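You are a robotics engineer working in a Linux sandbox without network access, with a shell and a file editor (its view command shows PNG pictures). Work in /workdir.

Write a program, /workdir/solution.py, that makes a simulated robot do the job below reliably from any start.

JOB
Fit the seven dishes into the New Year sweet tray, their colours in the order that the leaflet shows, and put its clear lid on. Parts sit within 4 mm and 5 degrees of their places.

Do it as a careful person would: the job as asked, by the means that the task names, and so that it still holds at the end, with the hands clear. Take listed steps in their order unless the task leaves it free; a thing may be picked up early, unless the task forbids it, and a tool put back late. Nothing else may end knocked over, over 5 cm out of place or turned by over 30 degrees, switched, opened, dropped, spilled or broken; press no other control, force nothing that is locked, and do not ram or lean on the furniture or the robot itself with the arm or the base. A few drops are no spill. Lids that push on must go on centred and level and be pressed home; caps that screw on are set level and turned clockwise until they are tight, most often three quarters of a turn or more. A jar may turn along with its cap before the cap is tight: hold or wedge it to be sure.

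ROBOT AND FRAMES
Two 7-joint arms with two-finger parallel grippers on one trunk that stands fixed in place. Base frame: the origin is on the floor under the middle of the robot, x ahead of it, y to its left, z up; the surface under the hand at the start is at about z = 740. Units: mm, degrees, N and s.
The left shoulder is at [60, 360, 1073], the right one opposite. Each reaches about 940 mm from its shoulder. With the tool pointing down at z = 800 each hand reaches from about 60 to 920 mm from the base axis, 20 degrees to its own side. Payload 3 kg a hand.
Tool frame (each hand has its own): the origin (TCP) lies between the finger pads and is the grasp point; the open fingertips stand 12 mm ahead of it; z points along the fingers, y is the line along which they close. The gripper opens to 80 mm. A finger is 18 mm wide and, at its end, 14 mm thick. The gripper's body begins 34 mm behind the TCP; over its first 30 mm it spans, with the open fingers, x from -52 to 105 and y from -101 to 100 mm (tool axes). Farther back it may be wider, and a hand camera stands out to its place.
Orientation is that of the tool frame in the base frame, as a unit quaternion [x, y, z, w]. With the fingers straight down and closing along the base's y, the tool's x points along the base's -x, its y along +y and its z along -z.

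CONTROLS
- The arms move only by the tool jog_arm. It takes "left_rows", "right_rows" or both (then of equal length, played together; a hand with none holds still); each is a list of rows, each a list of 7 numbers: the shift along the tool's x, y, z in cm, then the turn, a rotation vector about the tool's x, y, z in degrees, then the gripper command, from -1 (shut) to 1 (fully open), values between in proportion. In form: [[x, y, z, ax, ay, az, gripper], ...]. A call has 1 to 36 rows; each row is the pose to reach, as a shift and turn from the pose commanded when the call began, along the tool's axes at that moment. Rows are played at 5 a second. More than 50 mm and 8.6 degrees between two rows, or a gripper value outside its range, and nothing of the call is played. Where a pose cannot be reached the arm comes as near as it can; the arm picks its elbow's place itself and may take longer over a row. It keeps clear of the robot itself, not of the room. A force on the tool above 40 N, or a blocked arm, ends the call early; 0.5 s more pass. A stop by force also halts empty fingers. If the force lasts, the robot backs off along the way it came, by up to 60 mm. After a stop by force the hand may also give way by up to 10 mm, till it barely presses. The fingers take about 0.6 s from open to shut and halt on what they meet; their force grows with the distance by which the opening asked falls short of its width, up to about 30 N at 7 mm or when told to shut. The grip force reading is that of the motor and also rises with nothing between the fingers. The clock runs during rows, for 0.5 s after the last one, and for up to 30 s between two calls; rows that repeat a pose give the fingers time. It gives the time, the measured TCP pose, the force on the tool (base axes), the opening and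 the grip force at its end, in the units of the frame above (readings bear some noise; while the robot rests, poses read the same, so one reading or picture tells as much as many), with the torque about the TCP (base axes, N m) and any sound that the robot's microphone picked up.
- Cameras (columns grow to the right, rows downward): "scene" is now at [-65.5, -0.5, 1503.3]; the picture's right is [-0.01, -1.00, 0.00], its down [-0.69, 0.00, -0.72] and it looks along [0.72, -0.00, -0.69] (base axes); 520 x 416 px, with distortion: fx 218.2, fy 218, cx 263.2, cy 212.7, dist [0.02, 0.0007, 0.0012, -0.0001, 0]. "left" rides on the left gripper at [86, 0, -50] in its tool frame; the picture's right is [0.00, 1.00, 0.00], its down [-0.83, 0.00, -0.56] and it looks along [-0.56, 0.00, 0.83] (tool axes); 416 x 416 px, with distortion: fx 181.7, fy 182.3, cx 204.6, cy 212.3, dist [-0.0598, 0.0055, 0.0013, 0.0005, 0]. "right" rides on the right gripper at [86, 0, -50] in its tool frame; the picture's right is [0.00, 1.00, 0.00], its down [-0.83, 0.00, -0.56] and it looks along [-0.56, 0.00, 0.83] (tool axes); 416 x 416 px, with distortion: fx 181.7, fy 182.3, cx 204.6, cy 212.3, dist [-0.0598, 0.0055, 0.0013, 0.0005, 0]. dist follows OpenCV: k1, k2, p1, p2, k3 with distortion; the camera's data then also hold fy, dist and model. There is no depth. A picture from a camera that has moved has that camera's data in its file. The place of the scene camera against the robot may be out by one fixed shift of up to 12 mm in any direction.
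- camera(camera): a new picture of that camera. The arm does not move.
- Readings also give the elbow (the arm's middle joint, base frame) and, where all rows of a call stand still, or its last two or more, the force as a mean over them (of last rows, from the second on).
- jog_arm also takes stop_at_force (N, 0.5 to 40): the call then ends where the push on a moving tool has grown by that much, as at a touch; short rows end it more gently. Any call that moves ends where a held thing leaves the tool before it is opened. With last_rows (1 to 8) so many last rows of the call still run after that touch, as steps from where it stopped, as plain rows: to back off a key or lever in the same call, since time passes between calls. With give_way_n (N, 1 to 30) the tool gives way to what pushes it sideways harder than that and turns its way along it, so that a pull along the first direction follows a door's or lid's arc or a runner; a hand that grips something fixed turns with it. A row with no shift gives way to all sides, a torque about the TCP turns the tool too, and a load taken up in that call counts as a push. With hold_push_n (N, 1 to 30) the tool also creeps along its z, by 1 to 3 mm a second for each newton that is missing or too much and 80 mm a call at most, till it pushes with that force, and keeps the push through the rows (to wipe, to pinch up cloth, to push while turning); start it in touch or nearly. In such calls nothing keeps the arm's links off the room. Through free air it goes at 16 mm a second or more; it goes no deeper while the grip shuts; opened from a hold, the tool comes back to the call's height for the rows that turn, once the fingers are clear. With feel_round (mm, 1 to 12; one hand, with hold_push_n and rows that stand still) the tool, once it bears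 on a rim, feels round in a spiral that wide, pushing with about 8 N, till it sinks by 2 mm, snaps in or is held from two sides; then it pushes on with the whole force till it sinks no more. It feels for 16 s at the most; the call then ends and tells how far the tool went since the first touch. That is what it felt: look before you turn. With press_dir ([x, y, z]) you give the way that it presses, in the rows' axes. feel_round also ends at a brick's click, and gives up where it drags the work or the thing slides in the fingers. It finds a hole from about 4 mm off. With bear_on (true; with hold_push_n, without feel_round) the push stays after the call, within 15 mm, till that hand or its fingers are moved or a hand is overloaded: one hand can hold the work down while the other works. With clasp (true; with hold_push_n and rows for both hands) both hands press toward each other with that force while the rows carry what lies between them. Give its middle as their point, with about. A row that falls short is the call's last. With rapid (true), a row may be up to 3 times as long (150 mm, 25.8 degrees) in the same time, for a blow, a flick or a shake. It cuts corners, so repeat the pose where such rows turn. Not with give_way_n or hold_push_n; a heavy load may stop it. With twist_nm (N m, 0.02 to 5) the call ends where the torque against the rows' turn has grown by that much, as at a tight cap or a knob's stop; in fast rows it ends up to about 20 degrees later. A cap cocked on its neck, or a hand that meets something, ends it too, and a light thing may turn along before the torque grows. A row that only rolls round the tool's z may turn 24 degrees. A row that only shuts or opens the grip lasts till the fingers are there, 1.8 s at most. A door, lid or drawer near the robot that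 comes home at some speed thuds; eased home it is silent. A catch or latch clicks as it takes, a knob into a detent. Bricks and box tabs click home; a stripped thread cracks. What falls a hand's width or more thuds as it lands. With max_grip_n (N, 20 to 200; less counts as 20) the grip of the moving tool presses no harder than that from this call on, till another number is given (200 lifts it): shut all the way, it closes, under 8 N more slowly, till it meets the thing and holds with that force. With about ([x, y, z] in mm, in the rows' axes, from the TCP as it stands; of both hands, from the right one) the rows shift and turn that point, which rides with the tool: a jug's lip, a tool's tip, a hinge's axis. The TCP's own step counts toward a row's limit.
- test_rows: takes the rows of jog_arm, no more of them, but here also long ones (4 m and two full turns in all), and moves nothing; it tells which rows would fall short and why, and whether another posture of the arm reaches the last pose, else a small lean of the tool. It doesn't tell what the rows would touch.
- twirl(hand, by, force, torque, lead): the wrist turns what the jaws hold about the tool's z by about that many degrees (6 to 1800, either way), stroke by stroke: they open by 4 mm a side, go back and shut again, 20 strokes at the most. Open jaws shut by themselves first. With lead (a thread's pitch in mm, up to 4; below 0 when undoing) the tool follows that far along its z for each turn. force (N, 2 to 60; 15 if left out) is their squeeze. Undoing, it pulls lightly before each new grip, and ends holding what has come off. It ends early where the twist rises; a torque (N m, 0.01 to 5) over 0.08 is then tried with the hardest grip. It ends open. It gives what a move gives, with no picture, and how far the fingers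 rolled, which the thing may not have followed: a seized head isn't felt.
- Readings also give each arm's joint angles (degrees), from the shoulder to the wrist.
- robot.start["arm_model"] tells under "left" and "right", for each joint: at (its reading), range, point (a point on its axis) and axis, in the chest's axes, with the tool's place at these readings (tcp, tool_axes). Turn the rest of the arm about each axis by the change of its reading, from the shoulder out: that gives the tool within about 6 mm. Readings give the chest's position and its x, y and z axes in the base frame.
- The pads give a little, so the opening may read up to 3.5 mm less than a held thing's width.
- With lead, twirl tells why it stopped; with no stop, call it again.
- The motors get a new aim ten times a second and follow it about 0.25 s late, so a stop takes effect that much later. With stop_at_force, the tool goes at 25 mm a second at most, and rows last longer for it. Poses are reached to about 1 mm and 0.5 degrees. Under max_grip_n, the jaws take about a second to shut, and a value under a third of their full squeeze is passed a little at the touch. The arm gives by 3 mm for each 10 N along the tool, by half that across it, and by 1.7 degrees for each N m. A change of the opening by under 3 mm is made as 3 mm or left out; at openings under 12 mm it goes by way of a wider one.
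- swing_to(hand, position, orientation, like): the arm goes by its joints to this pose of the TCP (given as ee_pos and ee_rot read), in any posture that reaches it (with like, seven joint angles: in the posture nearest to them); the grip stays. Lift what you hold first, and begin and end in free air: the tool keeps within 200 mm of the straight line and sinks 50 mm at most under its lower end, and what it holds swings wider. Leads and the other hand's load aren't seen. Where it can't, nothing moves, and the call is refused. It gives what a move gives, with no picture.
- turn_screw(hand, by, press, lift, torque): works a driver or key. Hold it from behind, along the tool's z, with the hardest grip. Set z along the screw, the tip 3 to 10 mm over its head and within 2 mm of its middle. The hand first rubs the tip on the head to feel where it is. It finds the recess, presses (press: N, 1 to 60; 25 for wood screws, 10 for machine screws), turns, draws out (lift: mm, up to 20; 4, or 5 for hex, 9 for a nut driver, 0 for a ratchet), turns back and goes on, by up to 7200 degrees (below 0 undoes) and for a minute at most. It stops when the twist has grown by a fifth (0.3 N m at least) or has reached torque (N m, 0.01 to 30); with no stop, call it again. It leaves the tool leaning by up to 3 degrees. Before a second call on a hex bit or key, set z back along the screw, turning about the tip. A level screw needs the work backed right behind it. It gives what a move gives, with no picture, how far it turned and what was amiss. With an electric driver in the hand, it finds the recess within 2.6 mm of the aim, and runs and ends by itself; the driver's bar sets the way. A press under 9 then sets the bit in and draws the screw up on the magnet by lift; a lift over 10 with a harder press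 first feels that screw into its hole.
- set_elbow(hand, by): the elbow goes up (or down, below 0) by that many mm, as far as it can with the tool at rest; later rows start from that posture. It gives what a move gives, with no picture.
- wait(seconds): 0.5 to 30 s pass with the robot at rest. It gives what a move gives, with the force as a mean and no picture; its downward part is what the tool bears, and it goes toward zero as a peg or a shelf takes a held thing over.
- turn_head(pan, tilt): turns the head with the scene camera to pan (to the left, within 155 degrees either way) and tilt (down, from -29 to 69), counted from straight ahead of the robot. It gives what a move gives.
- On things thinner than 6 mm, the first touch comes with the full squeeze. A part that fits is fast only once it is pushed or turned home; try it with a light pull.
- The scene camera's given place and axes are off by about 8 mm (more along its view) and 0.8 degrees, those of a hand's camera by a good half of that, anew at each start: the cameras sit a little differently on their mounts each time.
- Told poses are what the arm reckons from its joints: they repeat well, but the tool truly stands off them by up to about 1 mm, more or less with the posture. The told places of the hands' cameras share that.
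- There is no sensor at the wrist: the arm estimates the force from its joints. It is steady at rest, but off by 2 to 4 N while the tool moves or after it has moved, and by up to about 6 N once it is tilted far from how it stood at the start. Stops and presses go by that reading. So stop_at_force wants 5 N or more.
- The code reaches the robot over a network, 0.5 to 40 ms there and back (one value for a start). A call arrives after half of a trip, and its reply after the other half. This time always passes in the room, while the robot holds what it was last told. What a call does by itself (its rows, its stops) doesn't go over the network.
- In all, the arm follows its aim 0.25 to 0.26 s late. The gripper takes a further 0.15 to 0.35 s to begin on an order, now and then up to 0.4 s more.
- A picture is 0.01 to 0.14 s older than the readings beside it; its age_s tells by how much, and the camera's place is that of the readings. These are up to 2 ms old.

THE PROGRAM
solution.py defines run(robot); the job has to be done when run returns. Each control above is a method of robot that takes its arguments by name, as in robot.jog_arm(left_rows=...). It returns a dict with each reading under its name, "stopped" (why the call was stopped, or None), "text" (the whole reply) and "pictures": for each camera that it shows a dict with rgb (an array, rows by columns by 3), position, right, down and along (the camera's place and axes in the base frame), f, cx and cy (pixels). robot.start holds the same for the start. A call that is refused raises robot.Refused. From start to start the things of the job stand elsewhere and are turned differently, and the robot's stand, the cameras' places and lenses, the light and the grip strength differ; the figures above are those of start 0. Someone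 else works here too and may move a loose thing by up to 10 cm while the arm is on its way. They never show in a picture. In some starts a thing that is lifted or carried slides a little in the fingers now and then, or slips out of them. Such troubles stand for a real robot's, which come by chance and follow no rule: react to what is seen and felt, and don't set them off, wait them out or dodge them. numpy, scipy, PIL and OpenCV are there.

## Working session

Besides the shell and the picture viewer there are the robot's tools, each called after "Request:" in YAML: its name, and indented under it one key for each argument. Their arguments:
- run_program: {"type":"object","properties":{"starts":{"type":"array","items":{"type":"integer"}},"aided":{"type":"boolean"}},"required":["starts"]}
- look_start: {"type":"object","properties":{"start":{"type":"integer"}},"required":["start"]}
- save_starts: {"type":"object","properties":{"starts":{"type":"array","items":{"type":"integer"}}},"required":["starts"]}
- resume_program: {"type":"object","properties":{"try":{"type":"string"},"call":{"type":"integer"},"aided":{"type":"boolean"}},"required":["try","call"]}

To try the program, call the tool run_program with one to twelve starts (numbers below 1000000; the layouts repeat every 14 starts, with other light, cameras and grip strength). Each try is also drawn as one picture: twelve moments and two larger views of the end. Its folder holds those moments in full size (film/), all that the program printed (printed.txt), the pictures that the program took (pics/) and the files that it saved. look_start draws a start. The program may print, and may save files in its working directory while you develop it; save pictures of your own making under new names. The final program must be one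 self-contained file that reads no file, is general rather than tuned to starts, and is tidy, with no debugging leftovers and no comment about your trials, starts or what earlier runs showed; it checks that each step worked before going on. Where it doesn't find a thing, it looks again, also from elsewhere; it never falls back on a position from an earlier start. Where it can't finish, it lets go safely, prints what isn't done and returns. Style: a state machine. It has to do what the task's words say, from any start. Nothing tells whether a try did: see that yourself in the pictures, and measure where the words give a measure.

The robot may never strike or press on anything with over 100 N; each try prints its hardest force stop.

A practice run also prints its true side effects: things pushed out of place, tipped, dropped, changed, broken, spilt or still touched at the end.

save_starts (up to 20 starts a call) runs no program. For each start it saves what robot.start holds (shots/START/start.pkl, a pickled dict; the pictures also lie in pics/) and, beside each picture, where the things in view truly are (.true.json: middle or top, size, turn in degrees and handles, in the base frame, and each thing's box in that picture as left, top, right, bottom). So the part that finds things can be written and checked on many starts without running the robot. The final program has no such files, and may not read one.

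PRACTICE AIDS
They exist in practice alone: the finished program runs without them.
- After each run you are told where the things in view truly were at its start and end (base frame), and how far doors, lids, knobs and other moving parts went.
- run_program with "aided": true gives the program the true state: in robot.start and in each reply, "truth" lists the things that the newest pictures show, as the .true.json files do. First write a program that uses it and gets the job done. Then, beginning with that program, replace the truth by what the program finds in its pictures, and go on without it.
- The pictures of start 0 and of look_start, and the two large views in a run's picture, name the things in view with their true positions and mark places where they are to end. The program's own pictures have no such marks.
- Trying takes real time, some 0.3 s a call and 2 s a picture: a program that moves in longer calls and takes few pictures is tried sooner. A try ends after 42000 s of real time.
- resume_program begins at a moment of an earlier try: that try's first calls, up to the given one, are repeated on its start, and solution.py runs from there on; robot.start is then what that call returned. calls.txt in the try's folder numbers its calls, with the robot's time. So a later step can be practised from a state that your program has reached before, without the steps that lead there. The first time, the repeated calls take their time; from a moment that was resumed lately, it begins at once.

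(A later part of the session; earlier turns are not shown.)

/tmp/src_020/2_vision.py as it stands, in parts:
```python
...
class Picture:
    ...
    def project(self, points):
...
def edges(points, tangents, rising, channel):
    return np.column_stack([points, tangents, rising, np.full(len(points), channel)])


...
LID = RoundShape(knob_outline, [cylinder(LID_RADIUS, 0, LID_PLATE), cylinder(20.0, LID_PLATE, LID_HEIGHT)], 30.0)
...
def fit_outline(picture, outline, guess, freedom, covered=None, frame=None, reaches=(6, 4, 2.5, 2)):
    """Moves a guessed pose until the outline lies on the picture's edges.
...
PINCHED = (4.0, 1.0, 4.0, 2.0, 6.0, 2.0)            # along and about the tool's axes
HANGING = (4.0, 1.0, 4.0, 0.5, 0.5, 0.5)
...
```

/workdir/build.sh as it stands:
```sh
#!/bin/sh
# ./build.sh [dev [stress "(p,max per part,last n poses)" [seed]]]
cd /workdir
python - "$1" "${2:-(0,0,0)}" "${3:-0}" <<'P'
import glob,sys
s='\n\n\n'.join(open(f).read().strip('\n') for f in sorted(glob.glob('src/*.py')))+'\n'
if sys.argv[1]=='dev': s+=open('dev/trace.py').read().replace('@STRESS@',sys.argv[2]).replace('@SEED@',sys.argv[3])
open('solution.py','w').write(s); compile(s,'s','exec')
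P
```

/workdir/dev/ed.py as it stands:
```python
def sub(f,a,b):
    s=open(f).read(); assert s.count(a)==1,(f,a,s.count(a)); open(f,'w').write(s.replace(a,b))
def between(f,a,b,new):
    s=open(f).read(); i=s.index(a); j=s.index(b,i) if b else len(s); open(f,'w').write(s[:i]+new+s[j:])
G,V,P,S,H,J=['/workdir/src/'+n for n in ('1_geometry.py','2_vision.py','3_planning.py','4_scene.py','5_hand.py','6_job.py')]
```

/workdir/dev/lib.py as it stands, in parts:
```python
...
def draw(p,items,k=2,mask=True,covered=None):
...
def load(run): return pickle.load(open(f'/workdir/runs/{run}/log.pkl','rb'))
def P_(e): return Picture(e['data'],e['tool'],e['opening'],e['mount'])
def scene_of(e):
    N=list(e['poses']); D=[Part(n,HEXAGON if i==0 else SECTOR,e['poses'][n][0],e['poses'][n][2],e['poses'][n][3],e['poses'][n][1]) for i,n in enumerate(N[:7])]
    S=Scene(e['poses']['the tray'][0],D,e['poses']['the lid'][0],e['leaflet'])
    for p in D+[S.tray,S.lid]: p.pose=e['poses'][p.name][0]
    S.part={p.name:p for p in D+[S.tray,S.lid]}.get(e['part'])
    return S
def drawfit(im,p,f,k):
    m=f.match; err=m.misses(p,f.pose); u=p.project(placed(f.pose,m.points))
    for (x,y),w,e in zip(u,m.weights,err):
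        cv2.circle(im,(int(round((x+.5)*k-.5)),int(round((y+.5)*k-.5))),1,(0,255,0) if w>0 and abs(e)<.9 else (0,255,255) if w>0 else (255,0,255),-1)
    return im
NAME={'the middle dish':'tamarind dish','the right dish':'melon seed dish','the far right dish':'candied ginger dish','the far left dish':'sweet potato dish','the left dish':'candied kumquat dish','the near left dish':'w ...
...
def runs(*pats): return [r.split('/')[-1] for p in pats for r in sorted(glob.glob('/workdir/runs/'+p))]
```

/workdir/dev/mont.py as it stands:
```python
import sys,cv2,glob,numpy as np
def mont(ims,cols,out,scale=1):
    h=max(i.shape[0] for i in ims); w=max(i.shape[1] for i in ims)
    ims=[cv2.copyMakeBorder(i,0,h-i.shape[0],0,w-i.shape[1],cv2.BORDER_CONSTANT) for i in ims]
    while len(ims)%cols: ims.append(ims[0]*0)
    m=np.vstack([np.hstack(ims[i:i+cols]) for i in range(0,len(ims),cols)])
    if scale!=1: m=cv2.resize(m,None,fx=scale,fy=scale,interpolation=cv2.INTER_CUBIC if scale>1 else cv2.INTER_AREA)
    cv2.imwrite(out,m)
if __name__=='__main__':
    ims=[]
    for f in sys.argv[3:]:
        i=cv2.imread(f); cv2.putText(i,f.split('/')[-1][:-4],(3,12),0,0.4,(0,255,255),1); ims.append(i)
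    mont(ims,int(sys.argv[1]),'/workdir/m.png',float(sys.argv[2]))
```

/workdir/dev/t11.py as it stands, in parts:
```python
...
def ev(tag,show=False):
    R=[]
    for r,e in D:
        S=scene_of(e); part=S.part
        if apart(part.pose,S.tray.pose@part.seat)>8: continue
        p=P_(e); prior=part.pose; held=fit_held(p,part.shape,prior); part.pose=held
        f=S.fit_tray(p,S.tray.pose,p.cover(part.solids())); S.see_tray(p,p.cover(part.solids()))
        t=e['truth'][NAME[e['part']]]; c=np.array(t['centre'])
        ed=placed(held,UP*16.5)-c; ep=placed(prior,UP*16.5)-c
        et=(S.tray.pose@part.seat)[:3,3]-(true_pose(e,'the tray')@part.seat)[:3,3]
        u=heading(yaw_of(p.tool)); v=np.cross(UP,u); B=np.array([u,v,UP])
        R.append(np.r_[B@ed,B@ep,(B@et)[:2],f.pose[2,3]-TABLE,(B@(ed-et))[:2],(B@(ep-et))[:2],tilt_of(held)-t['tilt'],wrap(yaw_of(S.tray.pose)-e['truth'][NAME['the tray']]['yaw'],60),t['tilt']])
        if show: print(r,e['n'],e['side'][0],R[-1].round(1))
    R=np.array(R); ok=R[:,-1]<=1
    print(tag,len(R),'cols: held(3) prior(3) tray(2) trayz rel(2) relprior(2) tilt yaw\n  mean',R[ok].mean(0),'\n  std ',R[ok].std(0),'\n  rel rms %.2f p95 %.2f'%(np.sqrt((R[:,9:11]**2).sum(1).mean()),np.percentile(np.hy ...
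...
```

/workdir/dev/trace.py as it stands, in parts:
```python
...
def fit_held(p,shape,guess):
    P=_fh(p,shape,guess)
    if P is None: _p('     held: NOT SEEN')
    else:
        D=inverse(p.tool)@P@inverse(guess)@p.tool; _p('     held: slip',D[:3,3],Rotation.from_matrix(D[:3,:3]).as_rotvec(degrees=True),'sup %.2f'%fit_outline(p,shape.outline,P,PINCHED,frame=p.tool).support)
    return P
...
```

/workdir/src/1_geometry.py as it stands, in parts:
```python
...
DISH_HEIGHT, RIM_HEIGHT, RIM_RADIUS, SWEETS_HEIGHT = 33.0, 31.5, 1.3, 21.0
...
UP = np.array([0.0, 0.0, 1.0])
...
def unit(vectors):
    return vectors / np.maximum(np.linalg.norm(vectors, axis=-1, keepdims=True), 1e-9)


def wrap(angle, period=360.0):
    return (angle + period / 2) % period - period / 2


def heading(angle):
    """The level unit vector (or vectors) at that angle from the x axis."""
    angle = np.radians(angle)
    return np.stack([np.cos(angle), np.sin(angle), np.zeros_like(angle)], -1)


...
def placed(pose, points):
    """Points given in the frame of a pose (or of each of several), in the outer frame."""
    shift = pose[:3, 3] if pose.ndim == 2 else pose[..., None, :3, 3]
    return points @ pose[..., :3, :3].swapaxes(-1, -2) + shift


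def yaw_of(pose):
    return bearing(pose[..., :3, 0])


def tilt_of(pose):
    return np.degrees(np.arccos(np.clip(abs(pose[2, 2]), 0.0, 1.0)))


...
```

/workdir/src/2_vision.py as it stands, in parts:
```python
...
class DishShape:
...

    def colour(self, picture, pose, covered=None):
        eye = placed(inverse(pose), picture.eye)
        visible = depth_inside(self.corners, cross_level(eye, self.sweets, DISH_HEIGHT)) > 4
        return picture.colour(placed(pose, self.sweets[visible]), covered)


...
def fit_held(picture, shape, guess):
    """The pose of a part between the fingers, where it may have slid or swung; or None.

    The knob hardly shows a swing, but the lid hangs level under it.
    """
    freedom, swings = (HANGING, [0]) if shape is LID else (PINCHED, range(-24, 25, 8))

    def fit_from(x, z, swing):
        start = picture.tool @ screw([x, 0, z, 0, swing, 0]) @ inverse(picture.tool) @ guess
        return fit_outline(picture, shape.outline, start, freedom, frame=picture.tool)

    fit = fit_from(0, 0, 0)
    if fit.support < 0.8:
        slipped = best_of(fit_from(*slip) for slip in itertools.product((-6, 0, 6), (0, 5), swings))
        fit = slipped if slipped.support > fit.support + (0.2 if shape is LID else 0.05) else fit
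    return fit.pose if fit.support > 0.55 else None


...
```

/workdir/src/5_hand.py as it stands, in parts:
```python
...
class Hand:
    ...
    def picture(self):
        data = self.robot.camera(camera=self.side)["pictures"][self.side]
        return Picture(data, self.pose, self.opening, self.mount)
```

```bash
cd /workdir; for s in 17 23 29 38 7 30; do echo == $s; grep -B2 -A5 'left the tool' runs/020_start$s/trace.txt | cut -c1-200; done; cd dev; python t11.py '020*' 2>&1 | tail -5
```

```text
== 17
#137 choose>approach the far left dish left final tilt 20 m71/55 roll 27/-129 cost 0.7 goal (795.4 4.4 749.0 y55.5 t0.0) 
#139 approach>grip (674.5 100.4 740.0 y-150.0 t0.0) TRUE [675.0, 101.0] y-150.0 t0 z740.0 J[35, 47, -9, 80, -2, 72, -25] 
     #144 jog 21 [667.9, 114.0, 829.4] F [-2.9, 0.9, 0.4] w 0.0 stopped in row 12 (left hand): the held thing left the tool; the commanded  
#144 carry>let_go w0.0 
#148 check>choose (675.3 96.0 740.0 y137.0 t0.0) TRUE [676.0, 97.0] y136.0 t0 z740.0 tray(759.1 -48.3 740.0 y-64.5 t0.0) TRUE [759.0, -49.0] y-64.0 t0 z740.0 rel(7.5 150.8 -9.0 y81.5 t0.0) 
#148 choose>approach the far left dish left final tilt 20 m169/55 roll -47/-129 cost 0.5 goal (795.4 4.4 749.0 y55.5 t0.0) 
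#150 approach>grip (675.4 96.1 740.0 y137.0 t0.0) TRUE [676.0, 97.0] y136.0 t0 z740.0 J[30, 33, -4, 108, -29, 39, -76] 
     held: slip [ 1.9  1.5 -0.5] [-1.1 -0.6  0.3] sup 0.78
== 23
#122 choose>approach the far left dish right final tilt 30 m198/18 roll -145/74 cost 1.6 goal (807.1 -17.5 749.0 y58.5 t0.0) 
#125 approach>grip (635.9 -132.8 740.0 y-167.1 t0.0) TRUE [636.0, -133.0] y-167.0 t0 z740.0 J[13, 29, 1, 114, 41, 48, 54] 
     #130 jog 21 [628.5, -175.3, 830.8] F [-0.5, -0.3, 1.1] w 0.0 stopped in row 11 (right hand): the held thing left the tool; the commanded 
#130 carry>let_go w0.0 
#134 check>choose (619.2 -155.5 740.7 y-112.5 t5.1) TRUE [622.0, -155.0] y-113.0 t0 z740.0 tray(772.9 -71.7 740.0 y-61.5 t0.0) TRUE [773.0, -72.0] y-62.0 t0 z740.0 rel(-215.7 87.3 -8.3 y-171.0 t5.1) 
#134 choose>approach the far left dish right final tilt 30 m90/19 roll -89/74 cost 1.4 goal (806.3 -17.2 749.0 y58.5 t0.0) 
#136 approach>grip (621.6 -154.6 740.0 y-113.1 t0.0) TRUE [622.0, -155.0] y-113.0 t0 z740.0 J[11, 43, 2, 86, 14, 82, 23] 
     held: slip [-0.5  0.5  0.2] [ 0.6 -2.1  0.8] sup 0.80
== 29
#116 choose>approach the far left dish right final tilt 15 m133/43 roll -17/137 cost 0.9 goal (802.0 -27.5 749.0 y8.4 t0.0) 
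#119 approach>grip (650.3 -224.8 740.0 y-161.7 t0.0) TRUE [651.0, -225.0] y-162.0 t0 z740.0 J[28, 38, -17, 99, 2, 57, -37] 
     #124 jog 21 [652.7, -256.2, 829.1] F [-0.8, -0.4, 0.9] w 0.0 stopped in row 6 (right hand): the held thing left the tool; the commanded  
#124 carry>let_go w0.0 
#128 check>choose (627.8 -248.1 740.0 y-134.6 t0.0) TRUE [628.0, -248.0] y-135.0 t0 z740.0 tray(738.7 -36.8 740.0 y-111.6 t0.0) TRUE [739.0, -37.0] y-112.0 t0 z740.0 rel(-204.5 -192.9 -9.0 y-142.9 t0.
#128 choose>approach the far left dish right final tilt 20 m161/57 roll 10/137 cost 0.8 goal (802.0 -27.5 749.0 y8.4 t0.0) 
#130 approach>grip (627.5 -248.1 740.0 y-134.6 t0.0) TRUE [628.0, -248.0] y-135.0 t0 z740.0 J[29, 34, -16, 107, -11, 51, -53] 
     held: slip [-0.5  0.7 -1. ] [ 1.   0.7 -0.5] sup 0.78
== 38
#46 choose>approach the middle dish right final tilt 15 m250/70 roll 96/79 cost 0.2 goal (754.1 -85.9 749.0 y7.2 t0.0) 
#48 approach>grip (634.1 -401.5 740.0 y-0.6 t0.0) TRUE [635.0, -400.0] y-61.0 t0 z740.0 J[-6, 24, 3, 127, -29, 17, -126] 
     #52 jog 6 [645.6, -376.2, 814.9] F [-0.7, -1.3, -1.0] w 0.0 stopped in row 4 (right hand): the held thing left the tool; the commanded  
#52 carry>let_go w0.0 
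#56 check>choose (627.0 -399.5 740.0 y-4.4 t0.0) TRUE [627.0, -398.0] y-65.0 t0 z740.0 tray(754.1 -85.9 740.0 y-112.8 t0.0) TRUE [754.0, -85.0] y-113.0 t0 z740.0 rel(338.4 4.1 -9.0 y108.3 t0.0) 
#56 choose>approach the middle dish right final tilt 15 m254/66 roll 34/20 cost 0.2 goal (754.1 -85.9 749.0 y7.2 t0.0) 
#58 approach>grip (626.7 -399.3 740.0 y-5.2 t0.0) TRUE [627.0, -398.0] y-65.0 t0 z740.0 J[6, 21, -7, 128, -23, 34, -68] 
     held: slip [ 0.   0.6 -1.4] [ 0.3 -0.9 -0.3] sup 0.93
== 7
#78 choose>approach the far right dish left STAGE tilt 30 m22/110 roll -137/112 cost 3.2 goal (625.0 50.0 740.0 y-60.0 t0.0) 
#81 approach>grip (922.3 252.2 740.0 y69.6 t0.0) TRUE [923.0, 252.0] y70.0 t0 z740.0 J[-9, 67, 27, 62, -29, 28, -182] 
     #85 jog 6 [906.5, 227.2, 831.1] F [-1.1, 0.0, 0.5] w 0.0 stopped in row 6 (left hand): the held thing left the tool; the commanded p 
#85 carry>let_go w0.0 
#89 check>choose (895.6 201.3 740.0 y67.9 t0.0) TRUE [897.0, 201.0] y68.0 t0 z740.0 
#89 choose>approach the far right dish left STAGE tilt 25 m30/83 roll -131/121 cost 2.8 goal (625.0 50.0 740.0 y-60.0 t0.0) 
#91 approach>grip (895.5 201.2 740.0 y67.8 t0.0) TRUE [897.0, 201.0] y68.0 t0 z740.0 J[-8, 64, 24, 65, -29, 32, -174] 
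     held: slip [ 2.7  0.6 -0.9] [-0.2  0.4  0.7] sup 0.88
--
#106 choose>approach the far right dish right final tilt 20 m99/52 roll 58/87 cost 0.3 goal (811.0 -142.4 749.0 y-50.4 t0.0) 
#109 approach>grip (625.4 50.6 740.0 y-59.6 t0.0) TRUE [626.0, 51.0] y-60.0 t0 z740.0 J[26, 46, 18, 88, -44, 48, -82] 
     #113 jog 6 [635.9, 76.8, 826.1] F [-0.9, -0.4, -1.0] w 0.0 stopped in row 5 (right hand): the held thing left the tool; the commanded  
#113 carry>let_go w0.0 
#117 check>choose (624.1 65.1 740.0 y-46.4 t0.0) TRUE [625.0, 65.0] y-47.0 t0 z740.0 tray(770.2 -93.1 740.0 y-110.4 t0.0) TRUE [771.0, -93.0] y-111.0 t0 z740.0 rel(-279.0 -11.7 -9.0 y4.0 t0.0) 
#117 choose>approach the far right dish right final tilt 20 m106/52 roll 70/87 cost 0.3 goal (811.0 -142.4 749.0 y-50.4 t0.0) 
#119 approach>grip (624.2 65.2 740.0 y-46.9 t0.0) TRUE [625.0, 65.0] y-47.0 t0 z740.0 J[25, 46, 20, 90, -46, 44, -92] 
     held: slip [ 0.4  0.5 -0.8] [0.2 0.6 0.2] sup 0.95
== 30
#110 choose>approach the far right dish right final tilt 20 m61/44 roll 89/133 cost 0.5 goal (838.3 -87.0 749.0 y-0.6 t0.0) 
#113 approach>grip (700.4 74.9 740.0 y-30.0 t0.0) TRUE [699.0, 75.0] y-30.0 t0 z740.0 J[22, 54, 21, 76, -43, 42, -118] 
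     #117 jog 6 [697.4, 103.1, 815.0] F [-0.2, -0.7, -4.2] w 0.0 stopped in row 4 (right hand): the held thing left the tool; the commanded  
#117 carry>let_go w0.0 
#121 check>choose (698.7 74.9 740.0 y-25.6 t0.0) TRUE [698.0, 75.0] y-25.0 t0 z740.0 tray(774.3 -86.4 740.0 y-60.6 t0.0) TRUE [773.0, -87.0] y-60.0 t0 z740.0 rel(-141.2 160.6 -9.0 y-25.1 t0.0) 
#121 choose>approach the far right dish right final tilt 20 m66/44 roll 93/133 cost 0.5 goal (838.3 -87.0 749.0 y-0.6 t0.0) 
#123 approach>grip (698.3 74.6 740.0 y-25.5 t0.0) TRUE [698.0, 75.0] y-25.0 t0 z740.0 J[22, 54, 21, 78, -43, 40, -121] 
     held: slip [ 1.5 -0.2  0.1] [-0.8  2.6 -0.2] sup 0.71
            ~~~~~~^^^^^^^^^^^^^^^^^^^^^^^^^^^^^^^^^^^^^^^^^^^^
  File "/workdir/src/1_geometry.py", line 75, in placed
    shift = pose[:3, 3] if pose.ndim == 2 else pose[..., None, :3, 3]
                           ^^^^^^^^^
AttributeError: 'NoneType' object has no attribute 'ndim'
```

```bash
cd /workdir; grep -A3 'NOT SEEN' runs/020*/trace.txt | cut -c1-250; grep -h 'held: slip' runs/020*/trace.txt | sed 's/.*sup //' | sort -n | head -20 | tr '\n' ' '; cd dev; sed -i 's/held=fit_held(p,part.shape,prior); part.pose=held/held=fit_held(p,part.shape,prior); held=prior if held is None else held; part.pose=held/' t11.py; python t11.py '020*'; grep -B8 -A3 -h 'seat>' ../runs/020_start30/trace.txt | grep -B6 -A6 '#1[0-9][0-9] jog 2 ' | cut -c1-200 | head -40; cat t8.py
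```

```text
runs/020_start23/trace.txt:     held: NOT SEEN
runs/020_start23/trace.txt-#195 align>lower (741.0 -126.4 793.8 y-121.1 t0.4) TRUE [741.0, -127.0] y-121.0 t1 z793.0 tray(773.5 -72.0 740.0 y-61.6 t0.0) TRUE [773.0, -72.0] y-62.0 t0 z740.0 rel(-0.6 0.8 44.8 y0.5 t0.4) 
runs/020_start23/trace.txt-#198 seat>let_go (740.4 -126.4 749.0 y-121.6 t0.3) J[15, 52, 1, 81, 14, 57, 46] 
runs/020_start23/trace.txt-#202 check>choose (740.4 -127.5 749.2 y-121.7 t1.5) TRUE [740.0, -127.0] y-122.0 t0 z749.0 tray(773.4 -72.3 740.0 y-61.3 t0.0) TRUE [773.0, -72.0] y-62.0 t0 z740.0 rel(0.3 0.4 0.2 y-0.4 t1.5) SEATED 
--
runs/020_start56/trace.txt:     held: NOT SEEN
runs/020_start56/trace.txt-#173 align>lower (693.7 -13.9 792.8 y167.5 t0.3) TRUE [693.0, -15.0] y167.0 t0 z793.0 tray(756.2 -27.5 740.0 y-71.9 t0.0) TRUE [755.0, -28.0] y-72.0 t0 z740.0 rel(-0.0 -0.5 43.8 y-0.6 t0.3) 
runs/020_start56/trace.txt-     #177 jog 2 [664.2, -22.5, 785.4] F [0.2, 0.4, 1.3] w 2.6 stopped in row 2 (left hand): the force on the tool changed by as much as w 
runs/020_start56/trace.txt-#177 seat>let_go (693.3 -14.1 749.0 y168.2 t0.2) J[26, 57, 13, 74, -27, 61, -45] 
0.57 0.64 0.65 0.65 0.65 0.66 0.69 0.69 0.69 0.70 0.70 0.71 0.72 0.72 0.73 0.73 0.74 0.75 0.75 0.76 now 59 cols: held(3) prior(3) tray(2) trayz rel(2) relprior(2) tilt yaw
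  mean [-0.05 -0.28  0.71 -0.13 -0.06  0.16  0.2  -0.16  0.42 -0.24 -0.13 -0.32  0.1   0.64  0.12  0.33] 
  std  [0.85 0.67 0.79 0.8  0.44 0.73 0.98 0.64 0.7  0.85 0.65 1.2  0.74 0.68 0.6  0.47] 
  rel rms 1.12 p95 2.07
from lib import *
run=sys.argv[1]; ns=[int(a) for a in sys.argv[2:]]
ims=[]
for e in load(run):
    if e['state']=='align' and (not ns or e['n'] in ns):
        p=P_(e); S=scene_of(e); part=S.part
        pose=fit_held(p,part.shape,part.pose)
        f=fit_outline(p,part.shape.outline,pose,PINCHED,frame=p.tool)
        im=drawfit(draw(p,[],k=2),p,f,2); cv2.putText(im,'%d %.2f'%(e['n'],f.support),(5,25),0,0.8,(255,255,0),2); ims.append(im)
ims+= [ims[0]*0]*(len(ims)%2)
cv2.imwrite('../m.png',np.vstack([np.hstack(ims[i:i+2]) for i in range(0,len(ims),2)]))
```

```bash
cd /workdir/dev; cat > t8.py <<'P'
from lib import *
ims=[]
for a in sys.argv[1:]:
  run,n=a.split(':')
  for e in load(run):
    if e['n']==int(n):
        p=P_(e); S=scene_of(e); part=S.part
        f=fit_outline(p,part.shape.outline,part.pose,PINCHED,frame=p.tool); k=3
        im=drawfit(draw(p,[],k=k),p,f,k); u=(p.project(placed(f.pose,UP*30))*k).astype(int); x,y=np.clip(u-375,0,416*k-750); im=im[y:y+750,x:x+750].copy(); cv2.putText(im,'%d %.2f'%(e['n'],f.support),(5,25),0,0.8,(255,255,0),2); ims.append(im)
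ims+= [ims[0]*0]*(len(ims)%2)
cv2.imwrite('../m.png',np.vstack([np.hstack(ims[i:i+2]) for i in range(0,len(ims),2)]))
P
python t8.py 020_start23:195 020_start56:173
```

```text
Traceback (most recent call last):
  File "/workdir/dev/t8.py", line 10, in <module>
    ims+= [ims[0]*0]*(len(ims)%2)
           ~~~^^^
IndexError: list index out of range
```

View /workdir/m.png

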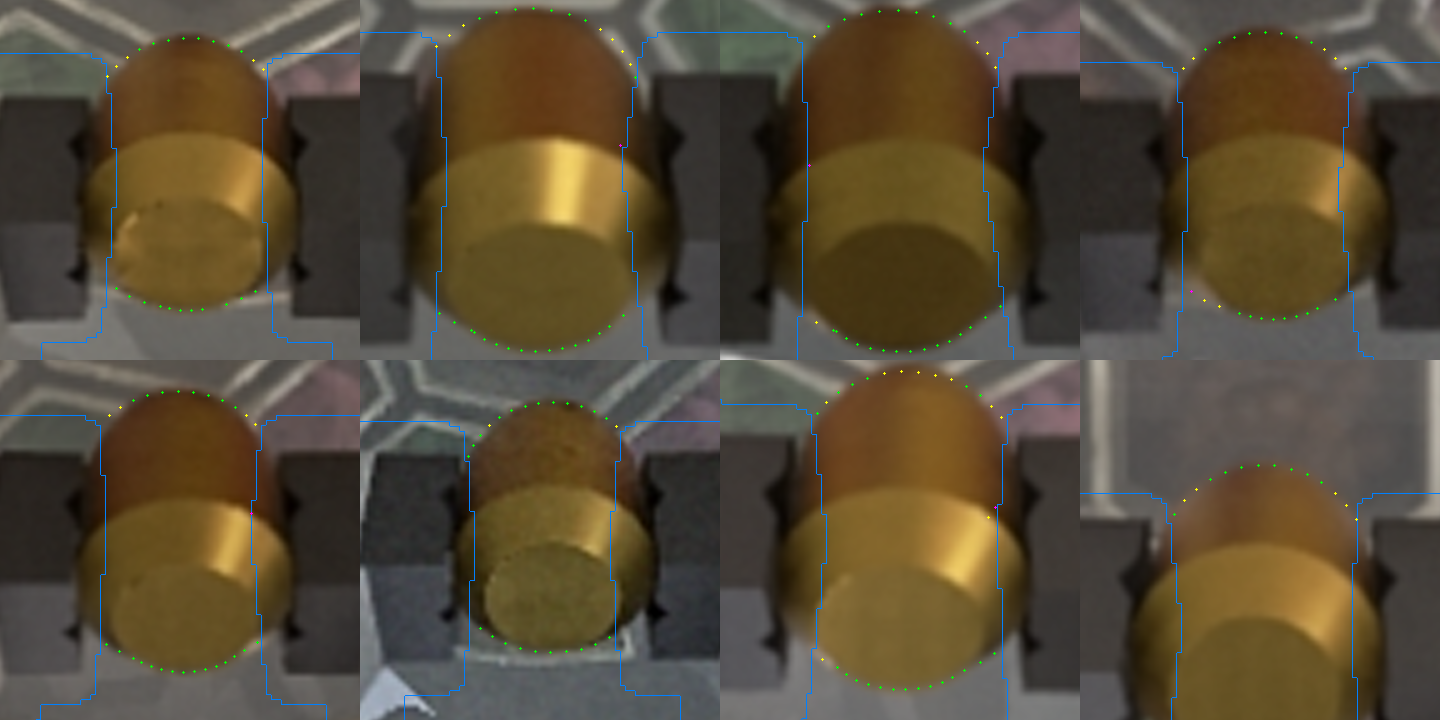

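```bash
cd /workdir/dev; python t8.py 020_start23:194 020_start56:172
```

```text
(no output)
```

View /workdir/m.png

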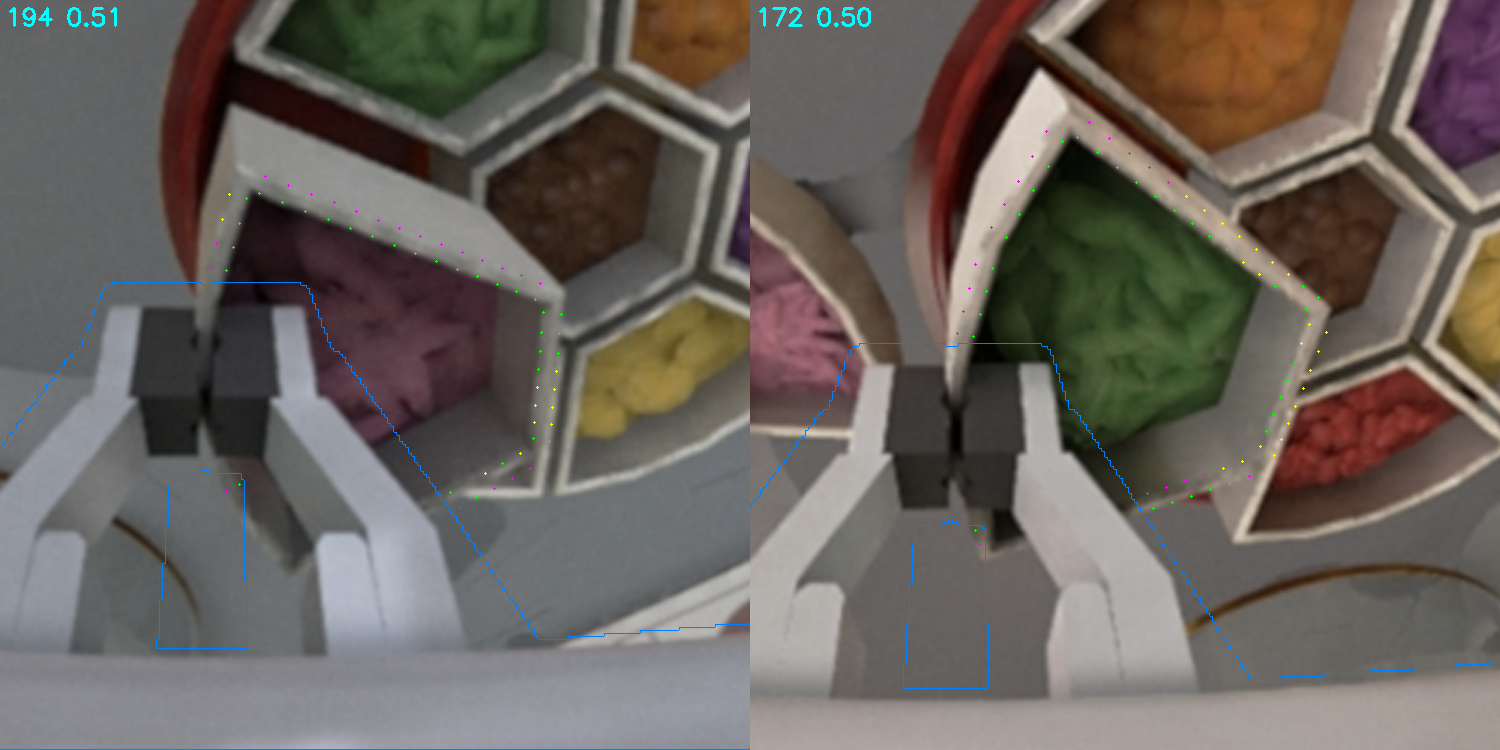

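```bash
cd /workdir/dev; cat > t17.py <<'P'
from lib import *
D=[]
for r in runs('019*','020*'):
  for e in load(r):
    if e['state']=='align' and e['part']!='the lid':
        t=e['truth'][NAME[e['part']]]
        if t['tilt']>1: continue
        S=scene_of(e); p=P_(e); p.rgb=p.rgb[...,:1]; p.balanced=None; p.channels=p.channels[:1]; D.append((r,e['n'],p,S.part.shape,S.part.pose,t))
print(len(D))
def make(shape,mode,off=1.25,z=0.5):
    def outline(eye):
        rows=shape.outline(eye); n=len(shape.rim); out=np.cross(shape.tangents,UP); out2=np.vstack([out,out])
        facing=((eye-shape.rim)*out).sum(1)>0.12*np.linalg.norm(eye-shape.rim,axis=1)
        outer=(rows[:,6:9]*out2).sum(1)<0
        keep=rows[~(outer&np.r_[facing,facing])]
        if mode=='drop' or not facing.any(): return keep
        foot=edges(shape.rim*[1,1,0]+out*off+UP*z,shape.tangents,-out,LIGHT)[facing]
        return np.vstack([keep,foot])
    return outline
def ev(tag,mk):
    R=[]
    for r,n,p,shape,prior,t in D:
        f=fit_outline(p,mk(shape),prior,PINCHED,frame=p.tool); u=heading(yaw_of(p.tool)); B=np.array([u,np.cross(UP,u),UP])
        R.append(np.r_[B@(placed(f.pose,UP*16.5)-t['centre']),tilt_of(f.pose),wrap(yaw_of(f.pose)-t['yaw'],shape.period),f.support])
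    R=np.array(R); print(tag,R.mean(0),R.std(0),'sup low',np.sort(R[:,-1])[:6],'xy rms %.2f max %.2f'%(np.sqrt((R[:,:2]**2).sum(1).mean()),np.hypot(*R[:,:2].T).max()))
ev('now',lambda s:s.outline); ev('drop',lambda s:make(s,'drop'))
for off,z in ((1.25,.5),(1.0,0),(0.5,0),(1.25,2),(1.6,0)): ev('foot %s %s'%(off,z),lambda s:make(s,'foot',off,z))
P
python t17.py
```

```text
136
now [ 0.06 -0.3   0.75  0.89  0.    0.82] [0.9  0.65 0.74 0.6  0.53 0.09] sup low [0.5  0.51 0.55 0.62 0.65 0.65] xy rms 1.15 max 2.93
drop [ 0.02 -0.29  0.71  0.87 -0.02  0.84] [0.92 0.65 0.75 0.6  0.5  0.09] sup low [0.55 0.59 0.62 0.65 0.66 0.68] xy rms 1.16 max 2.98
foot 1.25 0.5 [-0.06 -0.26  0.54  0.77 -0.    0.86] [0.81 0.65 0.73 0.44 0.52 0.08] sup low [0.52 0.58 0.63 0.64 0.69 0.7 ] xy rms 1.07 max 2.11
foot 1.0 0 [ 0.04 -0.23  0.68  0.87 -0.01  0.85] [0.81 0.65 0.76 0.46 0.53 0.08] sup low [0.53 0.61 0.63 0.64 0.66 0.68] xy rms 1.07 max 2.21
foot 0.5 0 [ 0.41 -0.18  1.13  1.3  -0.07  0.84] [0.83 0.66 0.84 0.59 0.54 0.08] sup low [0.54 0.62 0.62 0.64 0.65 0.66] xy rms 1.15 max 2.54
foot 1.25 2 [ 0.18 -0.27  0.81  0.84 -0.03  0.85] [0.82 0.62 0.7  0.45 0.52 0.08] sup low [0.51 0.61 0.62 0.63 0.64 0.65] xy rms 1.08 max 2.28
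foot 1.6 0 [-0.39 -0.28  0.16  0.94  0.04  0.85] [0.83 0.76 0.75 0.53 0.55 0.09] sup low [0.53 0.59 0.61 0.64 0.66 0.67] xy rms 1.22 max 2.66
```

```bash
cd /workdir/dev; python - <<'P'
from ed import *
sub(V,'''    def colour(self, picture, pose, covered=None):
        eye''','''    def lifted_outline(self, eye):
        """Seen from near by, a wall that faces the eye ends at its foot rather than at its rim."""
        outward = np.cross(self.tangents, UP)
        facing = (unit(eye - self.rim) * outward).sum(1) > 0.12
        rims = self.outline(eye)
        blended = np.tile(facing, 2) & ((rims[:, 6:9] * np.tile(outward, (2, 1))).sum(1) < 0)
        feet = edges(self.rim - UP * RIM_HEIGHT + outward * RIM_RADIUS, self.tangents, -outward, LIGHT)
        return np.vstack([rims[~blended], feet[facing]])

    def colour(self, picture, pose, covered=None):
        eye''')
sub(V,'''    freedom, swings = (HANGING, [0]) if shape is LID else (PINCHED, range(-24, 25, 8))
''','''    if shape is LID:
        outline, freedom, swings, gain = knob_outline, HANGING, [0], 0.2
    else:
        outline, freedom, swings, gain = shape.lifted_outline, PINCHED, range(-24, 25, 8), 0.08
''')
sub(V,"return fit_outline(picture, shape.outline, start, freedom, frame=picture.tool)","return fit_outline(picture, outline, start, freedom, frame=picture.tool)")
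sub(V,"fit.support + (0.2 if shape is LID else 0.05) else fit","fit.support + gain else fit")
sub(V,"return fit.pose if fit.support > 0.55 else None","return fit.pose if fit.support > 0.5 else None")
sub('trace.py',"fit_outline(p,shape.outline,P,PINCHED","fit_outline(p,getattr(shape,'lifted_outline',knob_outline),P,PINCHED")
P
python t11.py '019*' '020*'; cd ..; ./build.sh dev "(0.7,1,5)" 1
```

```text
now 134 cols: held(3) prior(3) tray(2) trayz rel(2) relprior(2) tilt yaw
  mean [-0.15 -0.27  0.4  -0.05 -0.1   0.19  0.43 -0.16  0.55 -0.58 -0.12 -0.48  0.06  0.44  0.22  0.32] 
  std  [0.79 0.68 0.79 0.81 0.49 0.71 0.99 0.72 0.83 0.78 0.69 1.15 0.78 0.63 0.51 0.47] 
  rel rms 1.19 p95 2.08
```

Request:
run_program:
  starts: [5,8,28,37]
  aided: true

```text
start 5: the program ran to its end; ended at 346 s after 165 calls; force stops 0; side effects: none; picture: runs/021_start5/film.png
truly, at the start (base frame, mm): lacquer sweet tray middle [809.0, -89.0, 751.0], turned -96.0 degrees; melon seed dish middle [722.0, 136.0, 756.0], turned -72.0 degrees; candied ginger dish middle [842.0, 262.0, 756.0], turned 82.0 degrees; sweet potato dish middle [614.0, -210.0, 756.0], turned -167.0 degrees; candied kumquat dish middle [908.0, 121.0, 756.0], turned -80.0 degrees; winter melon dish middle [688.0, 281.0, 756.0], turned 76.0 degrees; candied coconut dish middle [631.0, -40.0, 756.0], turned -12.0 degrees; tamarind dish middle [599.0, -349.0, 756.0], turned -95.0 degrees; clear tray lid middle [821.0, -348.0, 773.0], turned -83.0 degrees
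truly, at the end (base frame, mm): lacquer sweet tray middle [768.0, -97.0, 751.0], turned -114.0 degrees; melon seed dish middle [743.0, -157.0, 765.0], turned -113.0 degrees; candied ginger dish middle [807.0, -148.0, 765.0], turned -53.0 degrees; sweet potato dish middle [832.0, -91.0, 765.0], turned 6.0 degrees; candied kumquat dish middle [795.0, -39.0, 765.0], turned 67.0 degrees; winter melon dish middle [697.0, 37.0, 770.0], turned -151.0 degrees; candied coconut dish middle [631.0, -40.0, 756.0], turned -12.0 degrees; tamarind dish middle [768.0, -98.0, 765.0], turned -112.0 degrees; clear tray lid middle [821.0, -348.0, 773.0], turned -83.0 degrees
Stopped: no grip takes the near left dish to its place
Not in place: the near left dish, the near right dish, the lid.
RESULT FAILED worst [256.5 162. ] {'drop': 0, 'forced': 5, 'retry': 0, 'feel': 0, 'swing': 0, 'search': 1, 'aside': 0, 'nogrip': 0} cpu 32

start 8: the program ran to its end; ended at 612 s after 313 calls; force stops 0; side effects: none; picture: runs/021_start8/film.png
truly, at the start (base frame, mm): lacquer sweet tray middle [799.0, -45.0, 751.0], turned -92.0 degrees; melon seed dish middle [697.0, 161.0, 756.0], turned -83.0 degrees; candied ginger dish middle [872.0, 270.0, 756.0], turned 81.0 degrees; sweet potato dish middle [600.0, -192.0, 756.0], turned -154.0 degrees; candied kumquat dish middle [831.0, 140.0, 756.0], turned -126.0 degrees; winter melon dish middle [727.0, 279.0, 756.0], turned 114.0 degrees; candied coconut dish middle [623.0, 16.0, 756.0], turned 4.0 degrees; tamarind dish middle [600.0, -375.0, 756.0], turned -84.0 degrees; clear tray lid middle [815.0, -337.0, 773.0], turned -97.0 degrees
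truly, at the end (base frame, mm): lacquer sweet tray middle [757.0, -56.0, 751.0], turned -71.0 degrees; melon seed dish middle [778.0, -117.0, 765.0], turned -71.0 degrees; candied ginger dish middle [820.0, -67.0, 765.0], turned -10.0 degrees; sweet potato dish middle [800.0, -8.0, 765.0], turned 49.0 degrees; candied kumquat dish middle [737.0, 4.0, 765.0], turned 109.0 degrees; winter melon dish middle [695.0, -43.0, 765.0], turned 169.0 degrees; candied coconut dish middle [715.0, -104.0, 765.0], turned -132.0 degrees; tamarind dish middle [757.0, -56.0, 765.0], turned -70.0 degrees; clear tray lid middle [759.0, -56.0, 782.0], turned -118.0 degrees
The seven dishes sit in the tray in the leaflet's order, and the lid is on.
RESULT OK worst [2. 1.] {'drop': 2, 'forced': 5, 'retry': 0, 'feel': 0, 'swing': 0, 'search': 0, 'aside': 1, 'nogrip': 0} cpu 52

start 28: the program ran to its end; ended at 473 s after 233 calls; force stops 0; side effects: none; picture: runs/021_start28/film.png
truly, at the start (base frame, mm): lacquer sweet tray middle [785.0, -29.0, 751.0], turned -92.0 degrees; melon seed dish middle [666.0, 147.0, 756.0], turned -104.0 degrees; candied ginger dish middle [899.0, 265.0, 756.0], turned 88.0 degrees; sweet potato dish middle [593.0, -174.0, 756.0], turned -159.0 degrees; candied kumquat dish middle [808.0, 147.0, 756.0], turned -89.0 degrees; winter melon dish middle [784.0, 314.0, 756.0], turned 117.0 degrees; candied coconut dish middle [605.0, -40.0, 756.0], turned 22.0 degrees; tamarind dish middle [604.0, -345.0, 756.0], turned -65.0 degrees; clear tray lid middle [820.0, -381.0, 773.0], turned -110.0 degrees
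truly, at the end (base frame, mm): lacquer sweet tray middle [753.0, -29.0, 751.0], turned -71.0 degrees; melon seed dish middle [775.0, -90.0, 765.0], turned -71.0 degrees; candied ginger dish middle [816.0, -41.0, 765.0], turned -11.0 degrees; sweet potato dish middle [795.0, 20.0, 765.0], turned 48.0 degrees; candied kumquat dish middle [734.0, 31.0, 765.0], turned 108.0 degrees; winter melon dish middle [690.0, -16.0, 765.0], turned 169.0 degrees; candied coconut dish middle [711.0, -77.0, 765.0], turned -131.0 degrees; tamarind dish middle [754.0, -29.0, 765.0], turned -71.0 degrees; clear tray lid middle [754.0, -29.0, 782.0], turned -105.0 degrees
The seven dishes sit in the tray in the leaflet's order, and the lid is on.
RESULT OK worst [1.9 1. ] {'drop': 0, 'forced': 5, 'retry': 0, 'feel': 0, 'swing': 0, 'search': 0, 'aside': 0, 'nogrip': 0} cpu 42

start 37: the program ran to its end; ended at 547 s after 272 calls; force stops 1, the hardest at 71 N; side effects: none; picture: runs/021_start37/film.png
truly, at the start (base frame, mm): lacquer sweet tray middle [814.0, -71.0, 751.0], turned -82.0 degrees; melon seed dish middle [643.0, 151.0, 756.0], turned -87.0 degrees; candied ginger dish middle [842.0, 289.0, 756.0], turned 87.0 degrees; sweet potato dish middle [636.0, -133.0, 756.0], turned -167.0 degrees; candied kumquat dish middle [847.0, 195.0, 756.0], turned -115.0 degrees; winter melon dish middle [692.0, 294.0, 756.0], turned 128.0 degrees; candied coconut dish middle [606.0, 13.0, 756.0], turned 4.0 degrees; tamarind dish middle [612.0, -354.0, 756.0], turned -62.0 degrees; clear tray lid middle [833.0, -378.0, 773.0], turned -87.0 degrees
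truly, at the end (base frame, mm): lacquer sweet tray middle [762.0, -81.0, 751.0], turned -66.0 degrees; melon seed dish middle [788.0, -139.0, 765.0], turned -68.0 degrees; candied ginger dish middle [825.0, -87.0, 765.0], turned -7.0 degrees; sweet potato dish middle [799.0, -30.0, 765.0], turned 54.0 degrees; candied kumquat dish middle [736.0, -23.0, 765.0], turned 113.0 degrees; winter melon dish middle [699.0, -73.0, 765.0], turned 175.0 degrees; candied coconut dish middle [725.0, -131.0, 765.0], turned -126.0 degrees; tamarind dish middle [762.0, -81.0, 765.0], turned -126.0 degrees; clear tray lid middle [761.0, -81.0, 782.0], turned -75.0 degrees
The seven dishes sit in the tray in the leaflet's order, and the lid is on.
RESULT OK worst [1.9 2. ] {'drop': 0, 'forced': 5, 'retry': 0, 'feel': 0, 'swing': 0, 'search': 1, 'aside': 0, 'nogrip': 0} cpu 52
```

```bash
cd /workdir; tail -16 runs/021_start5/trace.txt | cut -c1-230; echo; for s in 5 8 28 37; do echo == $s; grep -A2 -E 'FORCED' runs/021_start$s/trace.txt | grep check | cut -c1-110; done; grep -n -B12 -A14 -E 'above 40|overload|F \[[^]]*[4-9][0-9]\.[0-9]' runs/021_start37/trace.txt | cut -c1-230 | head -60
```

```text
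#148 choose>approach the near left dish left final tilt 15 m221/60 roll -128/-51 cost 0.4 goal (730.9 -45.4 749.0 y126.1 t0.0) 
#150 approach>grip (687.8 281.9 740.0 y75.8 t0.0) TRUE [688.0, 281.0] y76.0 t0 z740.0 J[-8, 28, 11, 122, -14, 16, -173] 
     #155 jog 21 [700.7, 16.0, 828.3] F [0.7, 1.1, -0.7] w 0.0 FORCED DROP 
#155 carry>let_go w0.0 
#159 check>search (726.1 -0.1 791.7 y119.0 t0.4) TRUE [697.0, 37.0] y-151.0 t90 z734.0 tray(768.6 -97.1 740.0 y-113.9 t0.0) TRUE [768.0, -97.0] y-114.0 t0 z740.0 rel(39.4 -22.8 42.7 y-7.1 t0.4) 
#162 search>choose (1028.4 -35.1 748.3 y-129.2 t17.6) TRUE [697.0, 37.0] y-151.0 t90 z734.0 
Traceback (most recent call last):
  File "solution.py", line 1717, in g
    try: nxt=f(s)
             ~^^^
  File "solution.py", line 1485, in choose
    raise Failure(f"no grip takes {self.part.name} to its place")
<run_path>.Failure: no grip takes the near left dish to its place

#164 give_up>None  
RESULT FAILED worst [256.5 162. ] {'drop': 0, 'forced': 5, 'retry': 0, 'feel': 0, 'swing': 0, 'search': 1, 'aside': 0, 'nogrip': 0}

== 5
#73 check>choose (742.2 -156.2 747.7 y-113.1 t2.1) TRUE [743.0, -157.0] y-113.0 t0 z749.0 tray(768.5 -96.9 740
#88 check>choose (667.7 72.4 740.0 y-75.3 t0.0) TRUE [668.0, 72.0] y-76.0 t0 z740.0 
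#117 check>choose (830.9 -91.0 746.9 y6.5 t1.5) TRUE [832.0, -91.0] y6.0 t0 z749.0 tray(768.4 -97.2 740.0 y-11
#131 check>choose (717.2 102.6 740.0 y-64.9 t0.0) TRUE [718.0, 102.0] y-65.0 t0 z740.0 
#159 check>search (726.1 -0.1 791.7 y119.0 t0.4) TRUE [697.0, 37.0] y-151.0 t90 z734.0 tray(768.6 -97.1 740.0 
== 8
#57 check>choose (775.8 -59.6 760.0 y55.7 t3.2) TRUE [775.0, -61.0] y-64.0 t0 z760.0 tray(756.2 -55.0 740.0 y-
#113 check>choose (686.0 113.0 740.0 y-78.5 t0.0) TRUE [686.0, 113.0] y-78.0 t0 z740.0 
#164 check>choose (669.1 97.7 740.0 y-124.5 t0.0) TRUE [669.0, 97.0] y-124.0 t0 z740.0 
#240 check>choose (684.9 -15.0 797.4 y15.5 t45.0) TRUE [689.0, -32.0] y174.0 t30 z744.0 tray(757.2 -55.9 740.0
#292 check>choose (764.6 -53.4 752.3 y-0.2 t8.0) TRUE [757.0, -57.0] y-108.0 t0 z749.0 tray(756.4 -56.2 740.0 
== 28
#109 check>choose (777.1 -21.0 781.9 y-23.2 t1.6) TRUE [776.0, -20.0] y-23.0 t0 z782.0 tray(754.3 -29.7 740.0 
#140 check>choose (795.3 19.5 749.3 y48.1 t0.9) TRUE [795.0, 20.0] y48.0 t0 z749.0 tray(754.5 -29.6 740.0 y-71
#152 check>choose (734.2 30.4 748.4 y108.6 t1.6) TRUE [734.0, 31.0] y108.0 t0 z749.0 tray(753.6 -28.5 740.0 y-
#181 check>choose (712.5 -76.6 746.9 y-131.1 t3.4) TRUE [711.0, -77.0] y-131.0 t0 z749.0 tray(752.7 -28.5 740.
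#195 check>choose (762.5 -28.7 752.9 y-0.1 t8.0) TRUE [753.0, -29.0] y-92.0 t0 z749.0 tray(753.2 -29.4 740.0 y
== 37
#56 check>choose (746.9 -127.4 755.7 y13.2 t12.8) TRUE [743.0, -126.0] y-107.0 t13 z746.0 tray(773.2 -72.0 740
#102 check>choose (671.9 110.3 740.0 y-76.6 t0.0) TRUE [671.0, 111.0] y-77.0 t0 z740.0 
#187 check>choose (711.2 -69.1 748.9 y177.0 t1.4) TRUE [710.0, -67.0] y177.0 t0 z749.0 tray(773.8 -72.6 740.0 
#199 check>choose (738.3 -125.5 749.4 y-123.5 t1.5) TRUE [740.0, -125.0] y-124.0 t0 z749.0 tray(772.7 -72.5 74
#213 check>choose (780.4 -70.0 753.4 y-0.3 t8.0) TRUE [773.0, -73.0] y-97.0 t0 z749.0 tray(772.8 -73.1 740.0 y
```

```bash
cd /workdir; grep -n -E 'stopped' runs/021_start37/trace.txt | grep -v 'changed by' | cut -c1-200; grep -B8 -A8 'put_aside>' runs/021_start8/trace.txt | cut -c1-230; ls runs/021_start5/film runs/021_start5/pics | tail -5
```

```text
95:     #231 jog 4 [770.7, -68.8, 813.4] F [0.6, 4.1, 3.7] w 43.9 stopped in row 1 (right hand): the force on the tool passed its limit at 71 
#155 approach>grip (599.5 -192.0 740.0 y-153.9 t0.0) TRUE [600.0, -192.0] y-154.0 t0 z740.0 J[36, 46, 12, 87, -30, 40, -118] 
     #160 jog 22 [645.0, 118.6, 830.1] F [-0.5, -0.9, -1.1] w 0.0 FORCED DROP 
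#160 carry>let_go w0.0 
#164 check>choose (669.1 97.7 740.0 y-124.5 t0.0) TRUE [669.0, 97.0] y-124.0 t0 z740.0 
#164 choose>approach the far left dish left final tilt 20 m79/22 roll -16/160 cost 1.9 goal (798.5 -7.8 749.0 y48.9 t0.0) 
#166 approach>grip (668.3 97.6 740.0 y-124.1 t0.0) TRUE [669.0, 97.0] y-124.0 t0 z740.0 J[33, 46, -6, 83, -16, 61, -57] 
     held: slip [-2.   0.2 -0.1] [-0.1  0.6  0.4] sup 0.87
#173 align>put_aside (799.6 -5.9 791.5 y48.6 t0.5) TRUE [800.0, -7.0] y49.0 t0 z791.0 tray(756.0 -55.8 740.0 y-71.4 t0.0) TRUE [757.0, -56.0] y-71.0 t0 z740.0 rel(2.3 0.2 42.5 y-0.1 t0.5) 
#173 put_aside>carry  
     held: slip [ 1.7 -0.3  1.9] [ 0.3 -5.4 -0.4] sup 0.91
#176 align>carry (722.3 125.0 790.8 y-179.6 t5.4) TRUE [724.0, 125.0] y-180.0 t5 z787.0 
     held: slip [-0.2  0.3 -0.5] [-0.2  0.3 -0.1] sup 0.94
#178 align>lower (725.5 124.5 794.2 y179.7 t0.5) TRUE [726.0, 124.0] y180.0 t1 z794.0 
#181 seat>let_go (725.2 125.0 740.0 y179.7 t0.2) J[26, 49, -4, 93, -38, 28, -94] 
#185 check>choose (724.9 125.7 740.0 y179.8 t0.0) TRUE [725.0, 125.0] y180.0 t0 z740.0 
#185 choose>approach the far left dish left final tilt 20 m79/43 roll -7/-135 cost 0.7 goal (798.3 -7.8 749.0 y48.6 t0.0) 
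#187 approach>grip (725.5 125.6 740.0 y180.0 t0.0) TRUE [725.0, 125.0] y180.0 t0 z740.0 J[31, 46, -8, 83, -13, 63, -51] 
194_left.png
197_left.json
197_left.png
200_scene.json
200_scene.png
```

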